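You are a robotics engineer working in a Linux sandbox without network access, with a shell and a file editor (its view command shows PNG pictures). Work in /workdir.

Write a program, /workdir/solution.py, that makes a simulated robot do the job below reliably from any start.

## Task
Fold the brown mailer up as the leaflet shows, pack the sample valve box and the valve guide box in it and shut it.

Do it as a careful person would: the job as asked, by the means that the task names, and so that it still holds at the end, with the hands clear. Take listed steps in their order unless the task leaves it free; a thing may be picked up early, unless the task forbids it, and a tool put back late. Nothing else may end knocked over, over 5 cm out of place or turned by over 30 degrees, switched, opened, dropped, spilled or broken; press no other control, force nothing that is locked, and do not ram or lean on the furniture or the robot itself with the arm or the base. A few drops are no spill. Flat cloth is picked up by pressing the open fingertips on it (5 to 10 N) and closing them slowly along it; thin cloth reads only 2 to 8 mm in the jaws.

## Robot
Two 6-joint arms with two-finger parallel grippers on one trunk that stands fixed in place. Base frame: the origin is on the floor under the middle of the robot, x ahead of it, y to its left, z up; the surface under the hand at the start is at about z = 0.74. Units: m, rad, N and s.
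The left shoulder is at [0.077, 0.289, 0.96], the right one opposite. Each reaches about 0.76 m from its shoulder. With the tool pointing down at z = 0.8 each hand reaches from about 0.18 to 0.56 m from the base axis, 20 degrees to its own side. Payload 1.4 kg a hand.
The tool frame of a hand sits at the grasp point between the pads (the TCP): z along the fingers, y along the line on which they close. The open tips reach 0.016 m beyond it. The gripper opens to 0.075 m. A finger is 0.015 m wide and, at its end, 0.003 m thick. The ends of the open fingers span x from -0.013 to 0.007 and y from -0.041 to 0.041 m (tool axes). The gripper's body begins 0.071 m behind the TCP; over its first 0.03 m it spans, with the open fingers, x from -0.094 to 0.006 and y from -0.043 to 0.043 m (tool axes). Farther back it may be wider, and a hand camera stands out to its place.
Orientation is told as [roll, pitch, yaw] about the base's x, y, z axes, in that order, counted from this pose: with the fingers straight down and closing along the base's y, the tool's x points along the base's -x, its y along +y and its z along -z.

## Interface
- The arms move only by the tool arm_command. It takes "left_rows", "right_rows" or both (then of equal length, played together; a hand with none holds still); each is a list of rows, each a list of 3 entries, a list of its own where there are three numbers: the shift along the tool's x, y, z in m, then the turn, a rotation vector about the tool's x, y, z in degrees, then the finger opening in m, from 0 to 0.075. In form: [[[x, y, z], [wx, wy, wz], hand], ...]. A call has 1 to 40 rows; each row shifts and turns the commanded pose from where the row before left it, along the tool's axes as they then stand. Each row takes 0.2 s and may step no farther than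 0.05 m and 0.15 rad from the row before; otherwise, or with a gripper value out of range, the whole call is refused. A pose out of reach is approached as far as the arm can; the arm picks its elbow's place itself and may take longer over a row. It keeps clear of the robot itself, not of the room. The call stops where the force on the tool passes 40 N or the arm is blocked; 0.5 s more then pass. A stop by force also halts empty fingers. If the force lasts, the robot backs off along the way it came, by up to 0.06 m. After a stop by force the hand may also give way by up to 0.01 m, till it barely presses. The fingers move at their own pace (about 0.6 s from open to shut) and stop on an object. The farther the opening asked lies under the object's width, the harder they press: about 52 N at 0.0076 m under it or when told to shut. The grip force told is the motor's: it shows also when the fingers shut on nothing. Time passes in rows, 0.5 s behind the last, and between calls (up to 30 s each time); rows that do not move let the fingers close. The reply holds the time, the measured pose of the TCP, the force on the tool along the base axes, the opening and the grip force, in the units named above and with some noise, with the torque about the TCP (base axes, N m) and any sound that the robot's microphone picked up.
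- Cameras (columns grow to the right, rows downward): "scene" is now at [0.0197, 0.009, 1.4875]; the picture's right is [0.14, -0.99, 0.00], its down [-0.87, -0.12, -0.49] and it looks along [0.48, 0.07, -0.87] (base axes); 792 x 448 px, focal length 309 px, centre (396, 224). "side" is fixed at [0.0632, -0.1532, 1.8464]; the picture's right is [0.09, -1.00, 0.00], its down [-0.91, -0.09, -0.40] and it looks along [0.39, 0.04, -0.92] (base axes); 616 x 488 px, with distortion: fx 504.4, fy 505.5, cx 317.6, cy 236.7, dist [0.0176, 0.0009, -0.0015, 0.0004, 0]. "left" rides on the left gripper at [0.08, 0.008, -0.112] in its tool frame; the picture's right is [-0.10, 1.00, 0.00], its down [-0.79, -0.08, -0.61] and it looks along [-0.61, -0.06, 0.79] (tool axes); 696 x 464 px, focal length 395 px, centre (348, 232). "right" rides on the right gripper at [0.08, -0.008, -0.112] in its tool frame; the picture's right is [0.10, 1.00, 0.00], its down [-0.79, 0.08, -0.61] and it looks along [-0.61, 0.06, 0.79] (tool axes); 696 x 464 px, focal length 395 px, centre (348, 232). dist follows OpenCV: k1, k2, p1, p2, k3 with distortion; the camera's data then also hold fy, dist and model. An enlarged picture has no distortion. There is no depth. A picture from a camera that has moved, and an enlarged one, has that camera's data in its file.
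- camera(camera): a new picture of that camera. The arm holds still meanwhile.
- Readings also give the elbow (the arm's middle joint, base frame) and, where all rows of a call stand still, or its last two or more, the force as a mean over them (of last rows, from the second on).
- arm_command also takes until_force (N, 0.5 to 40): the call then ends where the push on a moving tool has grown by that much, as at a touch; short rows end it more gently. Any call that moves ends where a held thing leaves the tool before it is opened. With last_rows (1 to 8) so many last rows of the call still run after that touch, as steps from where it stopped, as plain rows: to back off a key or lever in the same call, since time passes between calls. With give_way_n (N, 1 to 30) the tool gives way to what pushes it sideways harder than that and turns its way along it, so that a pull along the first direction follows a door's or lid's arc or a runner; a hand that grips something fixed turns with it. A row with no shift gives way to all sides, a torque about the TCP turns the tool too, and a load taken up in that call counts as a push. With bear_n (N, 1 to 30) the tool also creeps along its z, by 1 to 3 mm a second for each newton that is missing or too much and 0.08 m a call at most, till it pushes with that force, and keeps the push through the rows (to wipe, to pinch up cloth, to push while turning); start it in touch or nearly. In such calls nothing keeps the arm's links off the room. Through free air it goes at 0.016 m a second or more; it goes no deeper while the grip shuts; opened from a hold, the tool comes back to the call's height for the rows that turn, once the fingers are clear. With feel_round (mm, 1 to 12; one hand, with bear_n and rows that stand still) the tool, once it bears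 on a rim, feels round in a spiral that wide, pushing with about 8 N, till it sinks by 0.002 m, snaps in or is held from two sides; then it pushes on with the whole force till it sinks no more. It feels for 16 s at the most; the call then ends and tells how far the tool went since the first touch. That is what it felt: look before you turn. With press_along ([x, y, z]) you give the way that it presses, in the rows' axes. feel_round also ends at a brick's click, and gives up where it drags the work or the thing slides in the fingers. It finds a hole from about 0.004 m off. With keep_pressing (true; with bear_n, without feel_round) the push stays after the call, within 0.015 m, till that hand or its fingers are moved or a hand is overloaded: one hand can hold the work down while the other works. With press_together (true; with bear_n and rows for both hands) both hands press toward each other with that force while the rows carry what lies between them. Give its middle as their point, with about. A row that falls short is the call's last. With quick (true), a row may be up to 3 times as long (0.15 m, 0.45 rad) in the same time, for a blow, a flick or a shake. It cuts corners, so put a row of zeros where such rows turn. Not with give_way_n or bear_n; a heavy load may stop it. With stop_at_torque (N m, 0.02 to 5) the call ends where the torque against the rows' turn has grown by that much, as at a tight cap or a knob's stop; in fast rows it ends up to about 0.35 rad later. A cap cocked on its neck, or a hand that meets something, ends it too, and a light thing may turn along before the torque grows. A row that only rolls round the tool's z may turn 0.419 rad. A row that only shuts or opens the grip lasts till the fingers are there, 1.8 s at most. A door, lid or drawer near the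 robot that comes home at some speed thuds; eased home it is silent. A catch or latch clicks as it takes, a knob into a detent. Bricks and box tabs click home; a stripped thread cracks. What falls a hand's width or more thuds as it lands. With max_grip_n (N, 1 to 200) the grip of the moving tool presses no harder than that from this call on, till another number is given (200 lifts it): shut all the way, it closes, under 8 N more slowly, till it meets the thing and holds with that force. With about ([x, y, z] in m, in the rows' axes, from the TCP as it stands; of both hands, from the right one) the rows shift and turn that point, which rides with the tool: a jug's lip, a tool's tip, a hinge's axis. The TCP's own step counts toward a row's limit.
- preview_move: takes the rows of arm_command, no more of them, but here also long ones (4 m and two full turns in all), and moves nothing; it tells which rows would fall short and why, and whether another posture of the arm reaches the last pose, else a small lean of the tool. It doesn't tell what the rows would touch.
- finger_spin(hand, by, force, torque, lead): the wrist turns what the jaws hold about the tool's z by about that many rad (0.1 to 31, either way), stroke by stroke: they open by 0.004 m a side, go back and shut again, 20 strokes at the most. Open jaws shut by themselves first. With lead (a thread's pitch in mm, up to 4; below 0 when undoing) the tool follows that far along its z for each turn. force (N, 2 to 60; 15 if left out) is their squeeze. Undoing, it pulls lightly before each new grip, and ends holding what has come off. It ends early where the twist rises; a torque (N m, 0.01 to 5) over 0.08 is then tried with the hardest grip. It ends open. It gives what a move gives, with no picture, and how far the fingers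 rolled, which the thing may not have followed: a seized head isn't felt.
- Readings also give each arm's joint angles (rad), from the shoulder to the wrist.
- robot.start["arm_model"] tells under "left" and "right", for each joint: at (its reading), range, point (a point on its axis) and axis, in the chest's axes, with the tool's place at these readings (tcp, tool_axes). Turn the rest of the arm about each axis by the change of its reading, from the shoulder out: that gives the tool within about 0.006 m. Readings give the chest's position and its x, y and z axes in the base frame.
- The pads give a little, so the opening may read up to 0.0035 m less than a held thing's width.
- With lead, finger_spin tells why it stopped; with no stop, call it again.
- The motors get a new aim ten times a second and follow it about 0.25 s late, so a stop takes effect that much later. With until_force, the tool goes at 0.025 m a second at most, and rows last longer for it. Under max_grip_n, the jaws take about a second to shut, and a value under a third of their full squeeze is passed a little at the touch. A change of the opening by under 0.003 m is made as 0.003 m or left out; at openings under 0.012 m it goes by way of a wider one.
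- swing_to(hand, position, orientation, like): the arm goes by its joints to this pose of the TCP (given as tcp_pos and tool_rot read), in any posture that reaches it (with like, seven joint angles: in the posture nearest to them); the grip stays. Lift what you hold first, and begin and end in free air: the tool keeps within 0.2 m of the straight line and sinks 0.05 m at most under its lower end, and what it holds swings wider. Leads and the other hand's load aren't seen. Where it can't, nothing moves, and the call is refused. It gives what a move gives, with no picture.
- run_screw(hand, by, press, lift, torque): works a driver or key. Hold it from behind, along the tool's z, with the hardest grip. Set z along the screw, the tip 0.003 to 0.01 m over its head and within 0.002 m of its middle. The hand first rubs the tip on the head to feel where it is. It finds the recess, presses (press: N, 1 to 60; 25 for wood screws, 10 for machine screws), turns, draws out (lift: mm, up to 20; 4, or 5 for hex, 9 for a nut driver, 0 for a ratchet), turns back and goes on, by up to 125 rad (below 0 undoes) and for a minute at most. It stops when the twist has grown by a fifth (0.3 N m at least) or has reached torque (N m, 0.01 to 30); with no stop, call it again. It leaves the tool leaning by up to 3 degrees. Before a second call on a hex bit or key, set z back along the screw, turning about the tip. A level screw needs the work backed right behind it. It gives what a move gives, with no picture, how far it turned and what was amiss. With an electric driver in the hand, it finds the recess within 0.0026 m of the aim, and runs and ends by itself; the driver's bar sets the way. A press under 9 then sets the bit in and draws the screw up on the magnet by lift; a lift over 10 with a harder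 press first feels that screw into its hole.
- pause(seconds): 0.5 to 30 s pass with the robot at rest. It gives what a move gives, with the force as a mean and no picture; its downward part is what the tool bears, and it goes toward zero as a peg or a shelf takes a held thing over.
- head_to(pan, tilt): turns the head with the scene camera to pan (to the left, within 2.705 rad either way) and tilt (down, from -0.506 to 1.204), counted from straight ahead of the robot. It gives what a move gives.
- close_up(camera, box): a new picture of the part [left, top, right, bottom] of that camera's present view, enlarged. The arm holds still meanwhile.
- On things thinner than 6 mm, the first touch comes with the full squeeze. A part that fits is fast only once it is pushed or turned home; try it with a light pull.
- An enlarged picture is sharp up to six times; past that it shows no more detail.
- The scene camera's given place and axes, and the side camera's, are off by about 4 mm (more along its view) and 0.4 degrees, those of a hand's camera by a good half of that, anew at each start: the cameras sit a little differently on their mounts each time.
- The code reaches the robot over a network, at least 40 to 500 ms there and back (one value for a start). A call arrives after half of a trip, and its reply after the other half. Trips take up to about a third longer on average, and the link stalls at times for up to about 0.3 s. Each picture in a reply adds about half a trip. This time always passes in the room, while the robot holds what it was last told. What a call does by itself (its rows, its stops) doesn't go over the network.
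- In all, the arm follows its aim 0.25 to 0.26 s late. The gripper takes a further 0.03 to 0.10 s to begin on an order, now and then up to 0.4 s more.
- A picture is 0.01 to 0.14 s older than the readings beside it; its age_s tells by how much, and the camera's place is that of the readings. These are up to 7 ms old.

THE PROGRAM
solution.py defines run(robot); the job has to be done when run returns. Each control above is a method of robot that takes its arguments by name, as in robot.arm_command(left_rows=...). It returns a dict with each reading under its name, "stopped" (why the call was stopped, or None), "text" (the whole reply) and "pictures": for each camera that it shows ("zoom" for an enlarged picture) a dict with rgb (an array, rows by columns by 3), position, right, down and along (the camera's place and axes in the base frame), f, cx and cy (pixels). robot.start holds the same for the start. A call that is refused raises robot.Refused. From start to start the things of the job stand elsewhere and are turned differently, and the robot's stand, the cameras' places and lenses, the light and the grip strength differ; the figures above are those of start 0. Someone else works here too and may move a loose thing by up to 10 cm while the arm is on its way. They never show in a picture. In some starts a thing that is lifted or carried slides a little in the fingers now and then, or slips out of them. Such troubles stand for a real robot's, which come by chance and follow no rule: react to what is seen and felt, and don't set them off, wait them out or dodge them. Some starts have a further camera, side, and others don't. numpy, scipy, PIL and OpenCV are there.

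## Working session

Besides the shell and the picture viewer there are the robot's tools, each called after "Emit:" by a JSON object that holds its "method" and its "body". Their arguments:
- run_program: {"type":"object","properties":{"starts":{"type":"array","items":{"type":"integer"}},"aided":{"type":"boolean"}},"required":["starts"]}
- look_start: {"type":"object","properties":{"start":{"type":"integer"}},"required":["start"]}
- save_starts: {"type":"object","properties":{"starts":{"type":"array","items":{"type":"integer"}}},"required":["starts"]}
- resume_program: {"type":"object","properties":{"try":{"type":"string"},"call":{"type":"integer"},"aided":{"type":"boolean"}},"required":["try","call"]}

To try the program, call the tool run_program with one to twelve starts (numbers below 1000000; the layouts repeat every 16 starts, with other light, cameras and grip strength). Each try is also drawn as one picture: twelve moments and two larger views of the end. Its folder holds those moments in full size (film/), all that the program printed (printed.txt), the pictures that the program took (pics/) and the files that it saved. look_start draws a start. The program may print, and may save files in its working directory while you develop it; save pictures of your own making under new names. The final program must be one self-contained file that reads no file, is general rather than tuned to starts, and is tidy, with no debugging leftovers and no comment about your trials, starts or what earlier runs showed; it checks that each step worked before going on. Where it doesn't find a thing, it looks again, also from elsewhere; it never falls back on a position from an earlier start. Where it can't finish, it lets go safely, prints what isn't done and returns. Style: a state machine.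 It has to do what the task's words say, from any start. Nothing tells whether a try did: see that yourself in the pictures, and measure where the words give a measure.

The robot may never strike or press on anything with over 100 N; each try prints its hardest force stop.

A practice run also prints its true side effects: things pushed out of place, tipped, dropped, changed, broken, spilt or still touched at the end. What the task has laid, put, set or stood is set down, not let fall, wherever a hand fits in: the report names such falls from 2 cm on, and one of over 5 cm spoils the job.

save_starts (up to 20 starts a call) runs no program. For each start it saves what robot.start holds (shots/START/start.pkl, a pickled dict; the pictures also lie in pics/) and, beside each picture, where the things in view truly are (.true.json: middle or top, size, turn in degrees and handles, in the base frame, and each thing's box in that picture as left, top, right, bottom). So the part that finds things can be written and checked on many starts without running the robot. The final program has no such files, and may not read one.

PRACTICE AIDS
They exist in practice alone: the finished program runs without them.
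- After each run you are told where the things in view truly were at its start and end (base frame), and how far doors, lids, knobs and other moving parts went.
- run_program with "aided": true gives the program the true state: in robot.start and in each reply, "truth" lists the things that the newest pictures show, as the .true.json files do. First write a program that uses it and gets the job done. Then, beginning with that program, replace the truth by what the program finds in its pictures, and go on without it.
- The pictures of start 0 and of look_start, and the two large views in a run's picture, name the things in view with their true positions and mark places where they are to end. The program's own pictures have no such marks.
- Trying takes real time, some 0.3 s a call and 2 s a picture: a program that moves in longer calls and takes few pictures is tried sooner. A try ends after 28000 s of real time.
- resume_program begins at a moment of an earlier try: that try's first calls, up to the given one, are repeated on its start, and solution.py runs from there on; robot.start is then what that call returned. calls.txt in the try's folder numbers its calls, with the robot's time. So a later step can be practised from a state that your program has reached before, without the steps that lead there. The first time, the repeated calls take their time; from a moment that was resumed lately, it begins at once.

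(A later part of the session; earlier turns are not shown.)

```bash
cd /workdir && ls && cat core.py
```

```text
L.py
cal_all.pkl
core.py
dev.py
errors.pkl
exp.py
fake.py
geo.py
job.py
kin.py
last.sh
lib0.py
mk.sh
mont.py
pics
reach.py
rect.py
runs
shots
solution.py
start0
t1.py
t2.py
t3.py
t4.py
t5.py
t6.py
t7.py
t8.py
t9.py
tail.py
v.sh
vis.py
import cv2
import numpy as np
from scipy.optimize import least_squares
from scipy.spatial.transform import Rotation

inv = np.linalg.inv
norm = np.linalg.norm
rad = np.radians

# ---------------------------------------------------------------- geometry


def unit(v):
    v = np.array(v, float)
    return v / norm(v)


def pose(p, R=np.eye(3)):
    T = np.eye(4)
    T[:3, :3], T[:3, 3] = R, p
    return T


def turn(v):
    """Rotation matrix of a rotation vector."""
    return cv2.Rodrigues(np.array(v, float))[0]


def turn_of(R):
    return Rotation.from_matrix(R).as_rotvec()


def Rx(a):
    c, s = np.cos(a), np.sin(a)
    return np.array([[1, 0, 0], [0, c, -s], [0, s, c]])


def Ry(a):
    c, s = np.cos(a), np.sin(a)
    return np.array([[c, 0, s], [0, 1, 0], [-s, 0, c]])


def Rz(a):
    c, s = np.cos(a), np.sin(a)
    return np.array([[c, -s, 0], [s, c, 0], [0, 0, 1]])


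def twist(x):
    return pose(x[:3], turn(x[3:]))


def twist_of(T):
    return np.r_[T[:3, 3], turn_of(T[:3, :3])]


def apply(T, X):
    return np.asarray(X) @ T[:3, :3].T + T[:3, 3]


def between(A, B, u):
    return pose(A[:3, 3] + (B[:3, 3] - A[:3, 3]) * u, A[:3, :3] @ turn(turn_of(A[:3, :3].T @ B[:3, :3]) * u))


def on_table(x):
    return pose([x[0], x[1], TABLE], Rz(x[2]))


def flat_of(M):
    return np.array([M[0, 3], M[1, 3], np.arctan2(M[1, 0], M[0, 0])])


# ---------------------------------------------------------------- the arms

TABLE = 0.74
SIDE = {'left': 1.0, 'right': -1.0}
DOWN = np.diag([-1.0, 1.0, -1.0])
LIMITS = np.array([[-2.583, -1.536, 0.035, -1.536, 0.035, -2.059], [3.019, 2.059, 3.054, 1.536, 3.107, 2.059]])
UPPER, FORE, FORE_BEND, WRIST = 0.264, np.hypot(0.245, 0.06), np.arctan2(0.06, 0.245), 0.074
HAND = np.array([0.044, 0.0, 0.1663])
TIP = 0.015
FLEX = np.array([0, 0.7, 1.8, 6.2, 4.7, 0]) / 1000      # rad for each N m of weight
PLAY = np.array([2.7, 0.8, 0.3, 0.6, 1.2, 0.7]) / 1000  # backlash, rad
LAG = np.array([4.3, 13.3, 9.0, 10.5, 9.5, 8.0]) / 1000  # how far friction holds a joint behind its aim


def links(s, q):
    """Joint places, the two axes across the wrist, and the tool pose of the arm on side s."""
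    R = Rz(-s * q[0])
    p0 = np.array([0.06, 0.3 * s, 0.96])
    p1 = p0 + R @ [0.02, 0, 0]
    R = R @ Ry(q[1])
    p2 = p1 + R @ [0, 0, UPPER]
    R = R @ Ry(q[2] - np.pi / 2)
    p3 = p2 + R @ [0.245, 0, 0.06]
    R = R @ Ry(q[3] - np.pi / 2)
    p4 = p3 - R[:, 2] * WRIST
    tool = R @ Rx(s * (q[4] - np.pi / 2)) @ Rz(s * q[5]) @ DOWN
    return [p0, p1, p2, p3, p4], R, pose(p4 + tool @ HAND, tool)


def forward(s, q):
    return links(s, q)[2]


def inverse(s, T):
    """Joint angles for a tool pose; None where it is too far."""
    W = T[:3, 3] - T[:3, :3] @ HAND - [0.06, 0.3 * s, 0.96]
    heading = np.arctan2(W[1], W[0])
    R = Rz(-heading) @ T[:3, :3] @ DOWN
    a, b, c = np.arctan2(R[0, 2], R[2, 2]), -np.arcsin(np.clip(R[1, 2], -1, 1)), np.arctan2(R[1, 0], R[1, 1])
    r, z = np.hypot(W[0], W[1]) - 0.02 + WRIST * np.sin(a), W[2] + WRIST * np.cos(a)
    cos = (r * r + z * z - UPPER ** 2 - FORE ** 2) / (2 * UPPER * FORE)
    if abs(cos) > 1:
        return None
    bend = np.arccos(cos)
    q2 = np.arctan2(r, z) - np.arctan2(FORE * np.sin(bend), UPPER + FORE * cos)
    q3 = bend + FORE_BEND
    return np.array([-s * heading, q2, q3, (a - q2 - q3) % (2 * np.pi) - np.pi, np.pi / 2 + s * b, s * c])


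def slack(q):
    return -1.0 if q is None else min((q - LIMITS[0]).min(), (LIMITS[1] - q).min())


def sag(s, q):
    """How far the arm's weight bends each joint beyond its motor."""
    p, R, T = links(s, q)
    centres = np.array([(p[1] + p[2]) / 2, (p[2] + p[3]) / 2, (p[3] + p[4]) / 2, p[4] + T[:3, 2] * 0.02,
                        p[4] + T[:3, :3] @ [0.005, 0, 0.075]])
    weights = np.array([1.3, 1.0, 0.45, 0.4, 0.7]) * 9.81
    torque = np.zeros(6)
    for j, axis in zip(range(1, 5), (R[:, 1], R[:, 1], R[:, 1], s * R[:, 0])):
        lever = weights[j - 1:] @ (centres[j - 1:] - p[j])
        torque[j] = lever[0] * axis[1] - lever[1] * axis[0]
    return FLEX * torque


def told_pose(reply, name):
    return pose(reply[name + '_tcp_pos'], Rotation.from_euler('xyz', reply[name + '_tool_rot']).as_matrix() @ DOWN)


class Stuck(Exception):
    """A step cannot be done."""


class Arm:
    """One arm: its errors (joint offsets, stand, camera mount), what it was told and where it is."""
    SPREAD = np.array([0.035] * 6 + [0.01, 0.006, 0.005, 0.008, 0.012, 0.001] + [0.002] * 3 + [0.004] * 3)

    def __init__(self, name, reply):
        self.name, self.s = name, SIDE[name]
        self.errors = np.zeros(18)
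        self.way = np.zeros(6)
        self.read(reply)
        self.lose(reply)
        self.grip = min(0.075, self.width)
        right, down, along = [-0.0974 * self.s, 0.9952, 0], [-0.7871, -0.077 * self.s, -0.612], [-0.6091, -0.0597 * self.s, 0.7908]
        self.mount = pose([0.0795, 0.0077 * self.s, -0.1129], Rotation.from_matrix(np.column_stack([right, down, along])).as_matrix())

    def read(self, reply):
        self.q = inverse(self.s, told_pose(reply, self.name))
        self.force = np.array(reply[self.name + '_wrist_force'])
        self.width = reply[self.name + '_grip_width']

    def lose(self, reply):
        """The commanded pose is no longer known: take the measured one for it."""
        self.told, self.aim, self.lead, self.lost = told_pose(reply, self.name), self.q.copy(), np.zeros(6), True

    def home(self):
        """A pose beside the work, out of the head camera's view of it."""
        return pose([0.27, 0.50 * self.s, 0.98], Rz(0.7 * self.s) @ DOWN)

    def stand(self, e):
        foot = np.array([0.06, 0.3 * self.s, 0.96])
        R = turn(e[9:12])
        return pose(foot + e[6:9] - R @ foot, R)

    def tool_at(self, q, way, e=None):
        e = self.errors if e is None else e
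        return self.stand(e) @ forward(self.s, q + e[:6] + sag(self.s, q) - PLAY * way)

    def camera_at(self, q, way, e=None):
        e = self.errors if e is None else e
        return self.tool_at(q, way, e) @ self.mount @ twist(e[12:])

    def tool(self):
        """Where the tool truly is."""
        return self.tool_at(self.q, self.way)

    def goal(self):
        """Where the tool was last sent."""
        return self.tool_at(self.aim, np.zeros(6))

    def joints_for(self, T):
        q = inverse(self.s, inv(self.stand(self.errors)) @ T)
        if q is None:
            return None
        q = q - self.errors[:6]
        return q - sag(self.s, q)

    def rows_to(self, path, grips):
        """Rows that lead the joints along path, each aimed ahead by what friction takes."""
        rows = []
        for q, grip in zip(path, grips):
            step = q - self.aim
            self.way = np.clip(self.way + step / 0.004, -1, 1)
            self.lead = np.clip(self.lead + 3 * step, -LAG, LAG)
            self.aim = q
            rows.append(self.row(grip))
        return rows

    def row(self, grip):
        T = forward(self.s, np.clip(self.aim + self.lead + PLAY * self.way, LIMITS[0] + 0.012, LIMITS[1] - 0.012))
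        step = twist_of(inv(self.told) @ T)
        self.told, self.grip = T, grip
        return [step[:3].tolist(), np.degrees(step[3:]).tolist(), float(grip)]


# Balls round the hand, in tool axes: centre, radius, and which finger carries it.
BALLS = np.array([[0, 0, 6, 11, 1], [0, 0, 6, 11, -1], [-12, 3, -17, 22, 1], [-12, -3, -17, 22, -1],
                  [-28, 8, -45, 36, 1], [-28, -8, -45, 36, -1], [-18, 22, -77, 34, 0], [-18, -22, -77, 34, 0],
                  [-70, 22, -75, 36, 0], [-70, -22, -75, 36, 0], [-44, 0, -120, 34, 0], [-44, 0, -166, 44, 0],
                  [40, 0, -125, 16, 0], [90, 0, -120, 28, 0]]) / [1000, 1000, 1000, 1000, 1]
STAND = [(pose([0, 0, 0.885]), [0.17, 0.44, 0.03]), (pose([-0.05, 0, 1.2]), [0.1, 0.08, 0.45])]
LEAFLET = (pose([0.68, -0.48, 0.9], Rz(-0.22)), [0.15, 0.36, 0.25])
BENCH = (pose([0.6, 0, TABLE - 0.1]), [0.6, 1.0, 0.1])


def balls(arm, q, grip):
    """Centres and radii of balls that cover the hand and the forearm."""
    p, _, T = links(arm.s, q + arm.errors[:6])
    hand = apply(T, BALLS[:, :3] + np.outer(BALLS[:, 4], [0, grip / 2, 0]))
    fore = [p[3] + (p[2] - p[3]) * u for u in (0, 0.25, 0.5, 0.75, 1)]
    return apply(arm.stand(arm.errors), np.vstack([hand, fore])), np.r_[BALLS[:, 3], [0.05] * 5]


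def gap(centres, radii, blocks):
    """The least distance between balls and blocks (pose, half size)."""
    return min((norm(np.maximum(abs((centres - T[:3, 3]) @ T[:3, :3]) - half, 0), axis=1) - radii).min() for T, half in blocks)


def aimed(point, z, y, touch=(0, 0)):
    """The tool pose with fingers along z, closing along y, whose tip has its spot touch (x, y) at point."""
    z = unit(z)
    x = unit(np.cross(y, z))
    R = np.column_stack([x, np.cross(z, x), z])
    return pose(np.asarray(point) - R @ [touch[0], touch[1], TIP], R)


def leaning(degrees, towards):
    """The direction that is turned from straight down by so much towards a level direction."""
    return np.r_[unit(towards[:2]) * np.sin(rad(degrees)), -np.cos(rad(degrees))]


def raised(T, by):
    return pose([0, 0, by]) @ T


def backed(T, by):
    return T @ pose([0, 0, -by])


class Rig:
    """Both arms, and ways through free air."""

    def __init__(self, robot):
        self.robot = robot
        self.arms = {name: Arm(name, robot.start) for name in SIDE}
        self.left, self.right = self.arms['left'], self.arms['right']
        self.reply = robot.start

    def other(self, arm):
        return self.right if arm is self.left else self.left

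    def obstacles(self):
        return []

    def take(self, reply):
        for arm in self.arms.values():
            arm.read(reply)
        self.reply = reply
        return reply

    def send(self, rows, **options):
        count = len(next(iter(rows.values())))
        for k in range(0, count, 40):
            reply = self.take(self.robot.arm_command(**{a.name + '_rows': r[k:k + 40] for a, r in rows.items()}, **options))
            trouble = reply['stopped'] or next((v for k, v in reply.items() if 'out of reach' in k), None)
            if trouble:
                for arm in rows:
                    arm.lose(reply)
                raise Stuck('a move was cut short: %s' % trouble)

    def follow(self, paths, grips, rest=0, **options):
        self.send({a: a.rows_to(paths[a] + paths[a][-1:] * rest, grips[a] + grips[a][-1:] * rest) for a in paths}, **options)

    def move(self, plans, speed=0.1, rest=0, **options):
        """plans: for each arm a list of poses or (pose, opening); the lists are played together, leg by leg."""
        at = {a: (a.goal(), a.grip) for a in plans}
        paths, grips = {a: [] for a in plans}, {a: [] for a in plans}
        for k in range(max(len(p) for p in plans.values())):
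            to = {}
            for a, p in plans.items():
                end = p[min(k, len(p) - 1)]
                to[a] = end if isinstance(end, tuple) else (end, at[a][1])
            steps = [twist_of(inv(at[a][0]) @ to[a][0]) for a in plans]
            n = max(1, *(int(np.ceil(max(norm(t[:3]) / (0.2 * speed), norm(t[3:]) / min(0.11, 1.2 * speed)))) for t in steps))
            for a in plans:
                for u in np.arange(1, n + 1) / n:
                    q = a.joints_for(between(at[a][0], to[a][0], u))
                    if slack(q) < 0.015:
                        raise Stuck('the %s arm does not reach' % a.name)
                    paths[a].append(q)
                    grips[a].append(at[a][1] + (to[a][1] - at[a][1]) * u)
            at = to
        self.follow(paths, grips, rest, **options)

    def settle(self, arms, within=0.0012, tries=3):
        """Nudge free arms until they are where they were sent."""
        for _ in range(tries):
            rows = {}
            for a in arms:
                off = twist_of(inv(a.tool()) @ a.goal())
                if norm(off[:3]) > within or norm(off[3:]) > 12 * within:
                    miss = a.aim + PLAY * a.way - a.q
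                    big = abs(miss) > 0.0015
                    same = np.sign(miss) == np.sign(a.lead)
                    more = np.clip(a.lead + miss, -2.5 * LAG, 2.5 * LAG)
                    a.lead = np.where(big, np.where(same, more, 0.9 * LAG * np.sign(miss)), a.lead)
                    a.way = np.where(big, np.clip(a.way + miss / 0.004, -1, 1), a.way)
                    rows[a] = [a.row(a.grip)]
            if not rows:
                break
            self.send(rows)

    def room(self, arm, q, grip, blocks, others):
        """How much room the arm has at these joint angles."""
        centres, radii = balls(arm, q, grip)
        apart = (norm(centres[:, None] - others[0], axis=2) - radii[:, None] - others[1]).min()
        return min(gap(centres, radii, blocks), apart - 0.01, gap(centres[:-1], radii[:-1], STAND))

    def way_to(self, arm, T, grip, load=0.0):
        """Joint angles, row by row, on a clear way to T; None if there is none."""
        end = arm.joints_for(T)
        if slack(end) < 0.02:
            return None
        other = self.other(arm)
        others, blocks = balls(other, other.q, other.width), [BENCH, LEAFLET] + self.obstacles()
        blocks = [(B, np.array(half) + [0, 0, load]) for B, half in blocks]
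        wide = max(grip, arm.grip)
        needs = [min(0.02, self.room(arm, q, wide, blocks, others) - 0.002) for q in (arm.aim, end)]
        ends = arm.goal()[:3, 3], T[:3, 3]

        def leg(a, b):
            count = int(np.ceil(max(abs(b - a).max() / 0.1, 1)))
            while True:
                path = [a + (b - a) * u for u in np.linspace(0, 1, count + 1)]
                tools = [forward(arm.s, q) for q in path]
                steps = np.array([twist_of(inv(A) @ B) for A, B in zip(tools, tools[1:])])
                if norm(steps[:, :3], axis=1).max() < 0.03 and norm(steps[:, 3:], axis=1).max() < 0.105:
                    break
                count += 1 + count // 4
            for q, tool in zip(path[1:], tools[1:]):
                need = min(n + 0.25 * max(0, norm(tool[:3, 3] - p) - 0.03) for n, p in zip(needs, ends))
                if self.room(arm, q, wide, blocks, others) < min(0.02, need):
                    return None
            return path[1:]

        def escapes(U):
            near = [U] + [raised(U, h) for h in (0.07, 0.15)] + [raised(backed(U, 0.08), h) for h in (0, 0.08)]
            return [q for q in map(arm.joints_for, near) if slack(q) > 0.02]

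        outs = [(q, leg(arm.aim, q)) for q in escapes(arm.goal())]
        ins = [(q, leg(q, end)) for q in escapes(T)]
        chance = np.random.default_rng(0)
        vias = [None, arm.joints_for(arm.home())] + [np.clip((arm.aim + end) / 2 + chance.normal(0, 0.4, 6), LIMITS[0] + 0.1, LIMITS[1] - 0.1)
                                                     for _ in range(40)]
        for via in vias:
            stops = [] if via is None else [via]
            firsts = [(q, p if via is None else p and (lambda m: m and p + m)(leg(q, via))) for q, p in outs]
            for a, first in firsts:
                for b, last in ins if first else []:
                    middle = last and leg((stops or [a])[0], b)
                    if middle:
                        return [q for q, before in zip(first + middle + last, [arm.aim + 1] + first + middle + last) if norm(q - before) > 1e-6]
        return None

    def travel(self, arm, T, grip=None, load=0.0):
        """Go to T through free air; load is how far a held thing hangs under the fingers."""
        grip = arm.grip if grip is None else grip
        path = self.way_to(arm, T, grip, load)
        if path is None:
            raise Stuck('the %s arm finds no clear way' % arm.name)
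        self.follow({arm: path}, {arm: [grip] * len(path)})
        if arm.lost:
            self.retell(arm)

    def retell(self, arm):
        """Tell the robot the arm's pose afresh, so that rows count from a known place."""
        told = forward(arm.s, arm.aim)
        rot = Rotation.from_matrix(told[:3, :3] @ DOWN).as_euler('xyz')
        self.take(self.robot.swing_to(hand=arm.name, position=told[:3, 3].tolist(), orientation=rot.tolist(),
                                      like=[*arm.aim[:2], 0.0, *arm.aim[2:]]))
        arm.told, arm.lead, arm.lost = told, np.zeros(6), False

    def go_home(self, *arms):
        for arm in arms or (self.left, self.right):
            if norm(twist_of(inv(arm.goal()) @ arm.home())) > 0.05:
                self.travel(arm, arm.home())

    def picture(self, name):
        return self.robot.camera(camera=name)['pictures'][name]
```

```bash
cd /workdir && cat job.py && cat exp.py && cat dev.py && cat tail.py mk.sh v.sh
```

```text
# ---------------------------------------------------------------- the job

X, Y, UP = np.eye(3)
SIZES = {'sample valve box': np.array([0.125, 0.036, 0.034]), 'valve guide box': np.array([0.070, 0.042, 0.020])}
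PARKS = {'sample valve box': (0.53, 0.44), 'valve guide box': (0.39, -0.47)}
LID_LEFT = on_table([0.36, -0.04, 0.0])
LID_AWAY = on_table([0.38, 0.0, -np.pi / 2])


def steps(a, b, by):
    return np.linspace(a, b, int(np.ceil(abs(b - a) / by)) + 1)


class Hands(Rig):
    """What the hands can do to the mailer and the two boxes."""

    def __init__(self, robot):
        super().__init__(robot)
        self.M = None
        self.angles = {}
        self.boxes = {}

    def obstacles(self):
        blocks = [(T, SIZES[name] / 2) for name, T in self.boxes.items()]
        if self.M is not None:
            for name, F in frames(self.angles).items():
                outline = np.array(PANELS[name][3]) / 1000
                low, high = outline.min(0), outline.max(0)
                blocks.append((self.M @ F @ pose([*(low + high) / 2, 0.0015]), [*(high - low) / 2, 0.002]))
        return blocks

    def at(self, point, z, y, touch=(0, 0)):
        """A tool pose from a fingertip place in the mailer's axes, in mm."""
        return self.M @ aimed(np.array(point) / 1000, z, y, np.array(touch) / 1000)

    def pause(self, seconds):
        self.take(self.robot.pause(seconds=seconds))

    def pin(self, arm, point, z, y, opening=0.07, press=0.028):
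        """Hold the card down with both fingertips."""
        T = self.at(point, z, y)
        self.travel(arm, raised(T, 0.04), opening)
        self.move({arm: [raised(T, 0.008)]})
        self.settle([arm], 0.002)
        self.move({arm: [raised(T, -press)]}, 0.08)
        arm.pinned = T

    def unpin(self, arm):
        self.move({arm: [raised(arm.pinned, 0.04)]}, 0.08)

    def drag(self, goal):
        """Slide the mailer towards goal under two fingertips, as far as one stroke gets."""
        start, end = flat_of(self.M), flat_of(goal)
        end[2] = start[2] + (end[2] - start[2] + np.pi) % (2 * np.pi) - np.pi
        best = (-1, None, None)
        for arm in self.arms.values():
            for heading in np.arange(0, 2 * np.pi, np.pi / 6):
                grasp = aimed([0, 0, 0.003], -UP, Rz(heading) @ X)
                for share in (1, 0.7, 0.4):
                    way = [on_table(start + (end - start) * u) @ grasp for u in np.linspace(0, share, 7)]
                    joints = [arm.joints_for(raised(T, h)) for T in way for h in (0, 0.05)]
                    spare = min(map(slack, joints))
                    if spare > 0.04 and max(abs(np.diff(joints, axis=0)).max(1)) < 1:
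                        room = min(gap(*balls(arm, q, 0.075), STAND + [LEAFLET]) for q in joints)
                        high = [b for b in self.obstacles() if b[0][2, 3] > TABLE + 0.012]
                        free = gap(*balls(arm, joints[0], 0.075), high) if high else 1
                        score = share * 10 + min(spare, 0.4) + 5 * min(room, 0.05) + 20 * min(free, 0.015)
                        if room > 0.005 and score > best[0]:
                            best = (score, arm, way)
                        break
        _, arm, way = best
        if arm is None:
            raise Stuck('no hand reaches the mailer')
        self.go_home(self.other(arm))
        self.travel(arm, raised(way[0], 0.05), 0.07)
        self.move({arm: [raised(way[0], 0.008)]})
        self.settle([arm], 0.002)
        self.move({arm: [raised(way[0], -0.012)]}, 0.08)
        grasp = inv(self.M) @ arm.tool()
        self.move({arm: [raised(T, -0.012) for T in way[1:]]}, 0.07)
        self.M = on_table(flat_of(arm.tool() @ inv(grasp)))
        T = raised(self.M @ inv(on_table(start)) @ way[0], -0.004)
        self.move({arm: [T, raised(T, 0.05)]}, 0.06)

    def crease(self, arm, hinge, out, length, flip, roll=45):
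        """Break a flat flap's crease: one fingertip stands behind the hinge, the other grips the edge and the hand rolls."""
        out = np.array([*out, 0.0])
        foot = np.array([*hinge, 3.0]) - 7 * out

        def hand(degrees, height, width):
            z, y = leaning(degrees, out), leaning(degrees + 90, out)
            return self.at(foot + height * UP, z, y * flip, (0, -flip * width / 2))

        wide, tight = min(75, length + 15), length + 7
        squeeze = (tight - 20) / 1000
        self.travel(arm, hand(-2, 40, wide), wide / 1000)
        self.move({arm: [hand(-2, 8, wide)]})
        self.settle([arm])
        self.move({arm: [hand(-2, -28, wide)]}, 0.08)
        self.move({arm: [(hand(-2, -28, tight), squeeze)]}, 0.08, rest=5, max_grip_n=12)
        self.move({arm: [hand(roll, -30, tight - 3)]}, 0.09, rest=8)
        self.move({arm: [(hand(roll, -30, 75), 0.075)]}, 0.08, rest=2, max_grip_n=200)
        self.move({arm: [hand(roll, 0, 75), raised(backed(hand(roll, 0, 75), 0.02), 0.04)]})

    def fold_over(self, arm, hinge, out, arc, flip, hold=12, lean=50):
        """Push a flap round its level hinge with the shut fingers; arc lists (degrees, mm from the hinge)."""
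        out = np.array([*out, 0.0])

        def hand(degrees, radius):
            a = rad(degrees)
            point = np.array([*hinge, 1.5]) + (radius * np.cos(a) + 1.5 * np.sin(a)) * out + (radius * np.sin(a) - 1.5 * np.cos(a)) * UP
            return self.at(point, leaning(lean, -out), -out * flip, (0, 2.5 * flip * (degrees < 130)))

        way = [hand(a, np.interp(a, *zip(*arc))) for a in steps(arc[0][0], arc[-1][0], 10)]
        before = pose(self.M[:3, :3] @ out * 0.035) @ way[0]
        self.travel(arm, raised(before, 0.04), 0.0)
        self.move({arm: [before]})
        self.settle([arm], 0.002)
        self.move({arm: way}, 0.1)
        self.pause(hold)
        return way

    def grasp_of(self, arm, B, size):
        """The most upright pose in which the arm can take the box at B across its width."""
        along, across = B[:3, 0], B[:3, 1]
        best = (np.inf, None)
        for pitch in (0, 15, -15, 30, -30, 45, -45):
            for tilt in (0, 12, -12, 24, -24):
                for flip in (1, -1):
                    R = turn(along * rad(tilt)) @ turn(across * rad(pitch))
                    point = B[:3, 3] + UP * (max(0.008, size[2] - 0.024) - size[2] / 2 + 0.02 * abs(np.sin(rad(tilt))))
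                    T = aimed(point, R @ -UP, R @ across * flip)
                    joints = [arm.joints_for(U) for U in (T, backed(T, 0.06))]
                    spare = min(map(slack, joints))
                    if spare > 0.04 and min(gap(*balls(arm, q, 0.075), STAND + [LEAFLET]) for q in joints) > 0.005:
                        cost = abs(pitch) / 30 + abs(tilt) / 8 - min(spare, 0.7) - 0.3 * flip * T[0, 0] * -flip
                        if cost < best[0]:
                            best = (cost, T)
        return best[1]

    def pick(self, arm, name):
        """Take a box; returns its pose in the tool's axes."""
        B, size = self.boxes[name], SIZES[name]
        T = self.grasp_of(arm, B, size)
        if T is None:
            raise Stuck('the %s is out of reach' % name)
        self.travel(arm, backed(T, 0.06), 0.075)
        self.move({arm: [T]})
        self.settle([arm], 0.002)
        self.move({arm: [(T, 0.0)]}, rest=7, max_grip_n=12)
        held = inv(arm.tool()) @ B
        del self.boxes[name]
        self.move({arm: [raised(backed(T, 0.05), 0.03)]})
        return held

    def park(self, arm, name):
        held, size = self.pick(arm, name), SIZES[name]
        spots = [pose([*PARKS[name], TABLE + size[2] / 2], Rz(a)) for a in np.arange(0, 2 * np.pi, np.pi / 8)]
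        B = max(spots, key=lambda B: min(min(slack(arm.joints_for(raised(B @ inv(held), h))) for h in (0, 0.07)), 0.25)
                - 0.1 * (B @ inv(held))[0, 0])
        T = B @ inv(held)
        self.travel(arm, raised(T, 0.07), load=0.03)
        self.move({arm: [raised(T, -0.002)]})
        self.move({arm: [(raised(T, -0.002), 0.075)]}, rest=3, max_grip_n=200)
        self.move({arm: [backed(T, 0.07)]})
        self.boxes[name] = B

    def viewpoints(self, arm, count):
        """Hand camera poses round the flat blank that differ much in all joints."""
        chance, found = np.random.default_rng(1), []
        other = self.other(arm)
        others, blocks = balls(other, other.q, other.width), [BENCH, LEAFLET] + self.obstacles()
        for _ in range(1500):
            z = leaning(chance.uniform(0, 60), Rz(chance.uniform(0, 7)) @ X)
            R = aimed([0, 0, 0], z, Rz(chance.uniform(0, 7)) @ X)[:3, :3]
            target = apply(self.M, [0, 0.03, 0]) + [*chance.uniform(-0.04, 0.04, 2), 0]
            T = pose(target - R @ (arm.mount[:3, 3] + unit([-0.4, 0, 0.9]) * chance.uniform(0.26, 0.32)), R)
            q = arm.joints_for(T)
            if slack(q) > 0.1 and (R @ unit([-0.4, 0, 0.9]))[2] < -0.6 and self.room(arm, q, 0.075, blocks, others) > 0.03:
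                found.append((q, T))
        chosen = found[:1]
        while len(chosen) < min(count, len(found)):
            chosen.append(max(found, key=lambda f: min(norm((f[0] - c[0]) * [2, 2, 1.5, 1, 1, 0.5]) for c in chosen)))
        return [T for q, T in sorted(chosen, key=lambda c: c[0][5])]

    def learn_arm(self, arm, count):
        """Find the arm's errors from hand camera pictures of the flat blank."""
        views = []
        for T in self.viewpoints(arm, count):
            if self.way_to(arm, T, 0.075) is None:
                continue
            self.travel(arm, T, 0.075)
            self.pause(0.5)
            c = self.picture(arm.name)
            guess = inv(arm.camera_at(arm.q, arm.way)) @ self.M
            seen, weight, points, _ = fit_flat(c, guess) if len(views) < 3 else fit_flat(c, guess, (0.01, 0.03), (20, 12, 6, 4, 4))
            if points > 60:
                views.append((arm.q.copy(), arm.way.copy(), seen, weight))
                fit = calibrate(arm, views, self.M, 0.0003)
        self.go_home(arm)
        return len(views), fit.cost

    def head_view(self, centre, half):
        """An enlarged head camera picture round a point."""
        c = self.head
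        Xc = apply(inv(campose(c)), centre)
        (u, v), (h, w) = pix(c, Xc), c['shape']
        du = c['f'] * half / Xc[2]
        box = [max(0, u - du), max(0, v - du * 0.8), min(w, u + du), min(h, v + du * 0.8)]
        return self.robot.close_up(camera='scene', box=[int(b) for b in box])['pictures']['zoom']

    def survey(self):
        self.go_home(*sorted(self.arms.values(), key=lambda a: -abs(a.goal()[1, 3])))
        self.take(self.robot.head_to(pan=0.0, tilt=1.08))
        c = self.picture('scene')
        self.head = {**{k: v for k, v in c.items() if k != 'rgb'}, 'shape': c['rgb'].shape[:2]}
        M, _ = find_blank([c])
        seen = fit_flat(c, inv(campose(c)) @ M, (0.01, 0.02), (8, 6, 4, 3))[0]
        self.M = on_table(flat_of(campose(c) @ seen))
        c = self.head_view(apply(self.M, [0, 0.06, 0]), 0.33)
        seen = fit_flat(c, seen, (0.005, 0.008), (10, 6, 4, 3))[0]
        self.M = on_table(flat_of(campose(c) @ seen))
        self.eye = self.M @ inv(seen)

    def see_flat(self):
        c = self.head_view(apply(self.M, [0, 0.06, 0]), 0.33)
        seen = fit_flat(c, inv(self.eye) @ self.M, (0.02, 0.05), (30, 20, 10, 6, 4, 3))[0]
        self.M = on_table(flat_of(self.eye @ seen))
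        self.eye = self.M @ inv(seen)
def run(robot):
    g=fresh(robot); L,R=g.left,g.right
    g.survey(); P('M',flat_of(g.M),flat_of(truth_M(g.robot.truth)))
    g.shift=g.M@inv(truth_M(g.robot.truth)); g.boxes={k:g.shift@v for k,v in truth_boxes(g.robot.truth).items()}
    for a in(L,R): P('cal',g.learn_arm(a,4),a.errors[:12])
    g.park(L,'sample valve box'); g.go_home(L); g.park(R,'valve guide box'); show(g,'parked'); P({k:flat_of(v) for k,v in truth_boxes(g.robot.truth).items()})
    for k in range(3):
        d=flat_of(inv(LID_LEFT)@g.M)
        if norm(d[:2])<0.015 and abs(d[2])<0.06: break
        g.drag(LID_LEFT); P('bel',flat_of(g.M)); g.go_home(); g.see_flat(); P('seen',flat_of(g.M)); show(g,'drag')
    for a in(L,R): P('cal',g.learn_arm(a,8),a.errors[:12])
    g.picture('scene'); g.shift=g.M@inv(truth_M(g.robot.truth)); save(g,'A')
import pickle
np.set_printoptions(precision=3,suppress=True,linewidth=200)
def P(*a): print(*a,file=open('out.txt','a'))
class Spy:
    def __init__(s,robot,n=0,known=None): s.r=robot; s.n=n; s.start=robot.start; s.Refused=robot.Refused; s.known=known or {}; s.t=0; s.g=None; s.log=[]; s.note(robot.start); s.tag=''
    def note(s,r):
        for t in r.get('truth',[]): s.known[t['name']]=t
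        s.truth=list(s.known.values())
    def __getattr__(s,k):
        f=getattr(s.r,k)
        def g(**kw):
            s.n+=1; r=f(**kw); s.note(r); s.t=r.get('t',s.t)
            for a in r:
                if a in('stopped','text','t','taken','truth','pictures','chest position','chest axes','head pan, tilt','stops so far') or a.startswith('left') or a.startswith('right') or 'times' in a: continue
                P('  ~',s.n,a,str(r[a])[:70])
            if s.g is not None and 'left_tcp_pos' in r:
                h={}
                for n,a in s.g.arms.items(): h[n]=(a.tool_at(inverse(a.s,told_pose(r,n)),a.way),r[n+'_grip_width'],a.goal(),r[n+'_wrist_force'],r[n+'_finger_force'])
                pickle.dump(dict(n=s.n,hands=h,truth=s.truth,M=s.g.M,tag=s.tag,t=s.t),open('log.pkl','ab'))
            return r
        return g
SHORT={'front wall':'F','back wall':'B','lid':'L','tuck flap':'T','front ear':'FE','back ear':'BE','outer wall':'O','wall top':'T','inner wall':'I','lid wing':'W'}
def truth_angles(tr):
    o={}
    for t in tr:
        if 'now' in t:
            n=t['name'][13:]; p=''
            for w in('left ','right '):
                if n.startswith(w): p=w[0]; n=n[len(w):]
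            o[p+SHORT.get(n,n)]=t['now']
    return o
def truth_M(tr):
    t=[t for t in tr if t['name']=='brown mailer']
    return on_table([*t[0]['centre'][:2],rad(t[0]['yaw'])]) if t else None
def truth_boxes(tr): return {t['name']:pose(t['centre'],Rz(rad(t['yaw']))) for t in tr if t['name'] in('sample valve box','valve guide box')}
def angs(tr,only=None):
    o=['%s=%.0f'%kv for kv in sorted(truth_angles(tr).items()) if abs(kv[1])>1.5 and (only is None or kv[0] in only)]
    return ' '.join(o+['M(%d %d %d)%d/%d'%(t['centre'][0]*1e3,t['centre'][1]*1e3,t['centre'][2]*1e3-741,t['yaw'],t['tilt']) for t in tr if t['name']=='brown mailer'])
def axes(z,y):
    z=unit(z); x=unit(np.cross(y,z)); return np.column_stack([x,np.cross(z,x),z])
def tip(M,p,z,y,off=0,ox=0):
    R=axes(z,y); return M@pose(np.array(p)/1000-R@[ox/1000,off/1000,0.015],R)
def show(g,tag,*arms,only=None):
    o='%d %s'%(g.robot.n,tag); g.robot.tag=tag
    for a in arms:
        e=(g.M[:3,:3].T@(a.tool()[:3,3]-a.goal()[:3,3])*1000).round().astype(int)
        o+=' %s e%s F%s w%.0f'%(a.name[0],e,(g.M[:3,:3].T@a.force).round().astype(int),a.width*1000)
    P(o,angs(g.robot.truth,only))
def save(g,tag):
    r=g.robot
    pickle.dump((r.n,r.known,{k:v for k,v in g.__dict__.items() if k not in('arms','left','right','robot','reply')},{n:a.__dict__ for n,a in g.arms.items()}),open('st_%s.pkl'%tag,'wb')); P('== saved',tag,'call',r.n,'t',r.t)
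def load(robot,run,tag,cls=None):
    n,known,d,arms=pickle.load(open('/workdir/runs/%s/st_%s.pkl'%(run,tag),'rb')); cls=cls or Hands; g=cls.__new__(cls); g.__dict__.update(d); g.robot=Spy(robot,n,known); g.arms={}; g.reply=robot.start
    for k,v in arms.items(): a=Arm.__new__(Arm); a.__dict__.update(v); g.arms[k]=a
    g.left,g.right=g.arms['left'],g.arms['right']; g.robot.g=g; return g
def fresh(robot,cls=None):
    g=(cls or Hands)(Spy(robot)); g.robot.g=g; return g
def cheat(g):
    """take the mailer's place (shifted by the known frame offset) and angles from the truth"""
    g.angles=truth_angles(g.robot.truth); g.M=g.shift@truth_M(g.robot.truth)
_run=run
def run(robot):
    import traceback
    try: _run(robot)
    except Exception as e: P('EXC',type(e).__name__,str(e)[:200],[(f.name,f.lineno) for f in traceback.extract_tb(e.__traceback__)][1:5])
cd /workdir; cat core.py vis.py job.py dev.py ${1:-exp.py} tail.py > solution.py; python3 -c "import ast;ast.parse(open('solution.py').read())"
cd /workdir; d=$(sh last.sh); echo $d $(tail -1 $d/calls.txt); cat $d/out.txt; grep -A12 Traceback $d/printed.txt | tail -4; [ -n "$1" ] && python3 mont.py /tmp/a.png ${2:-3} ${3:-0.7} $(ls $d/pics/*.png | tail -$1); true
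```

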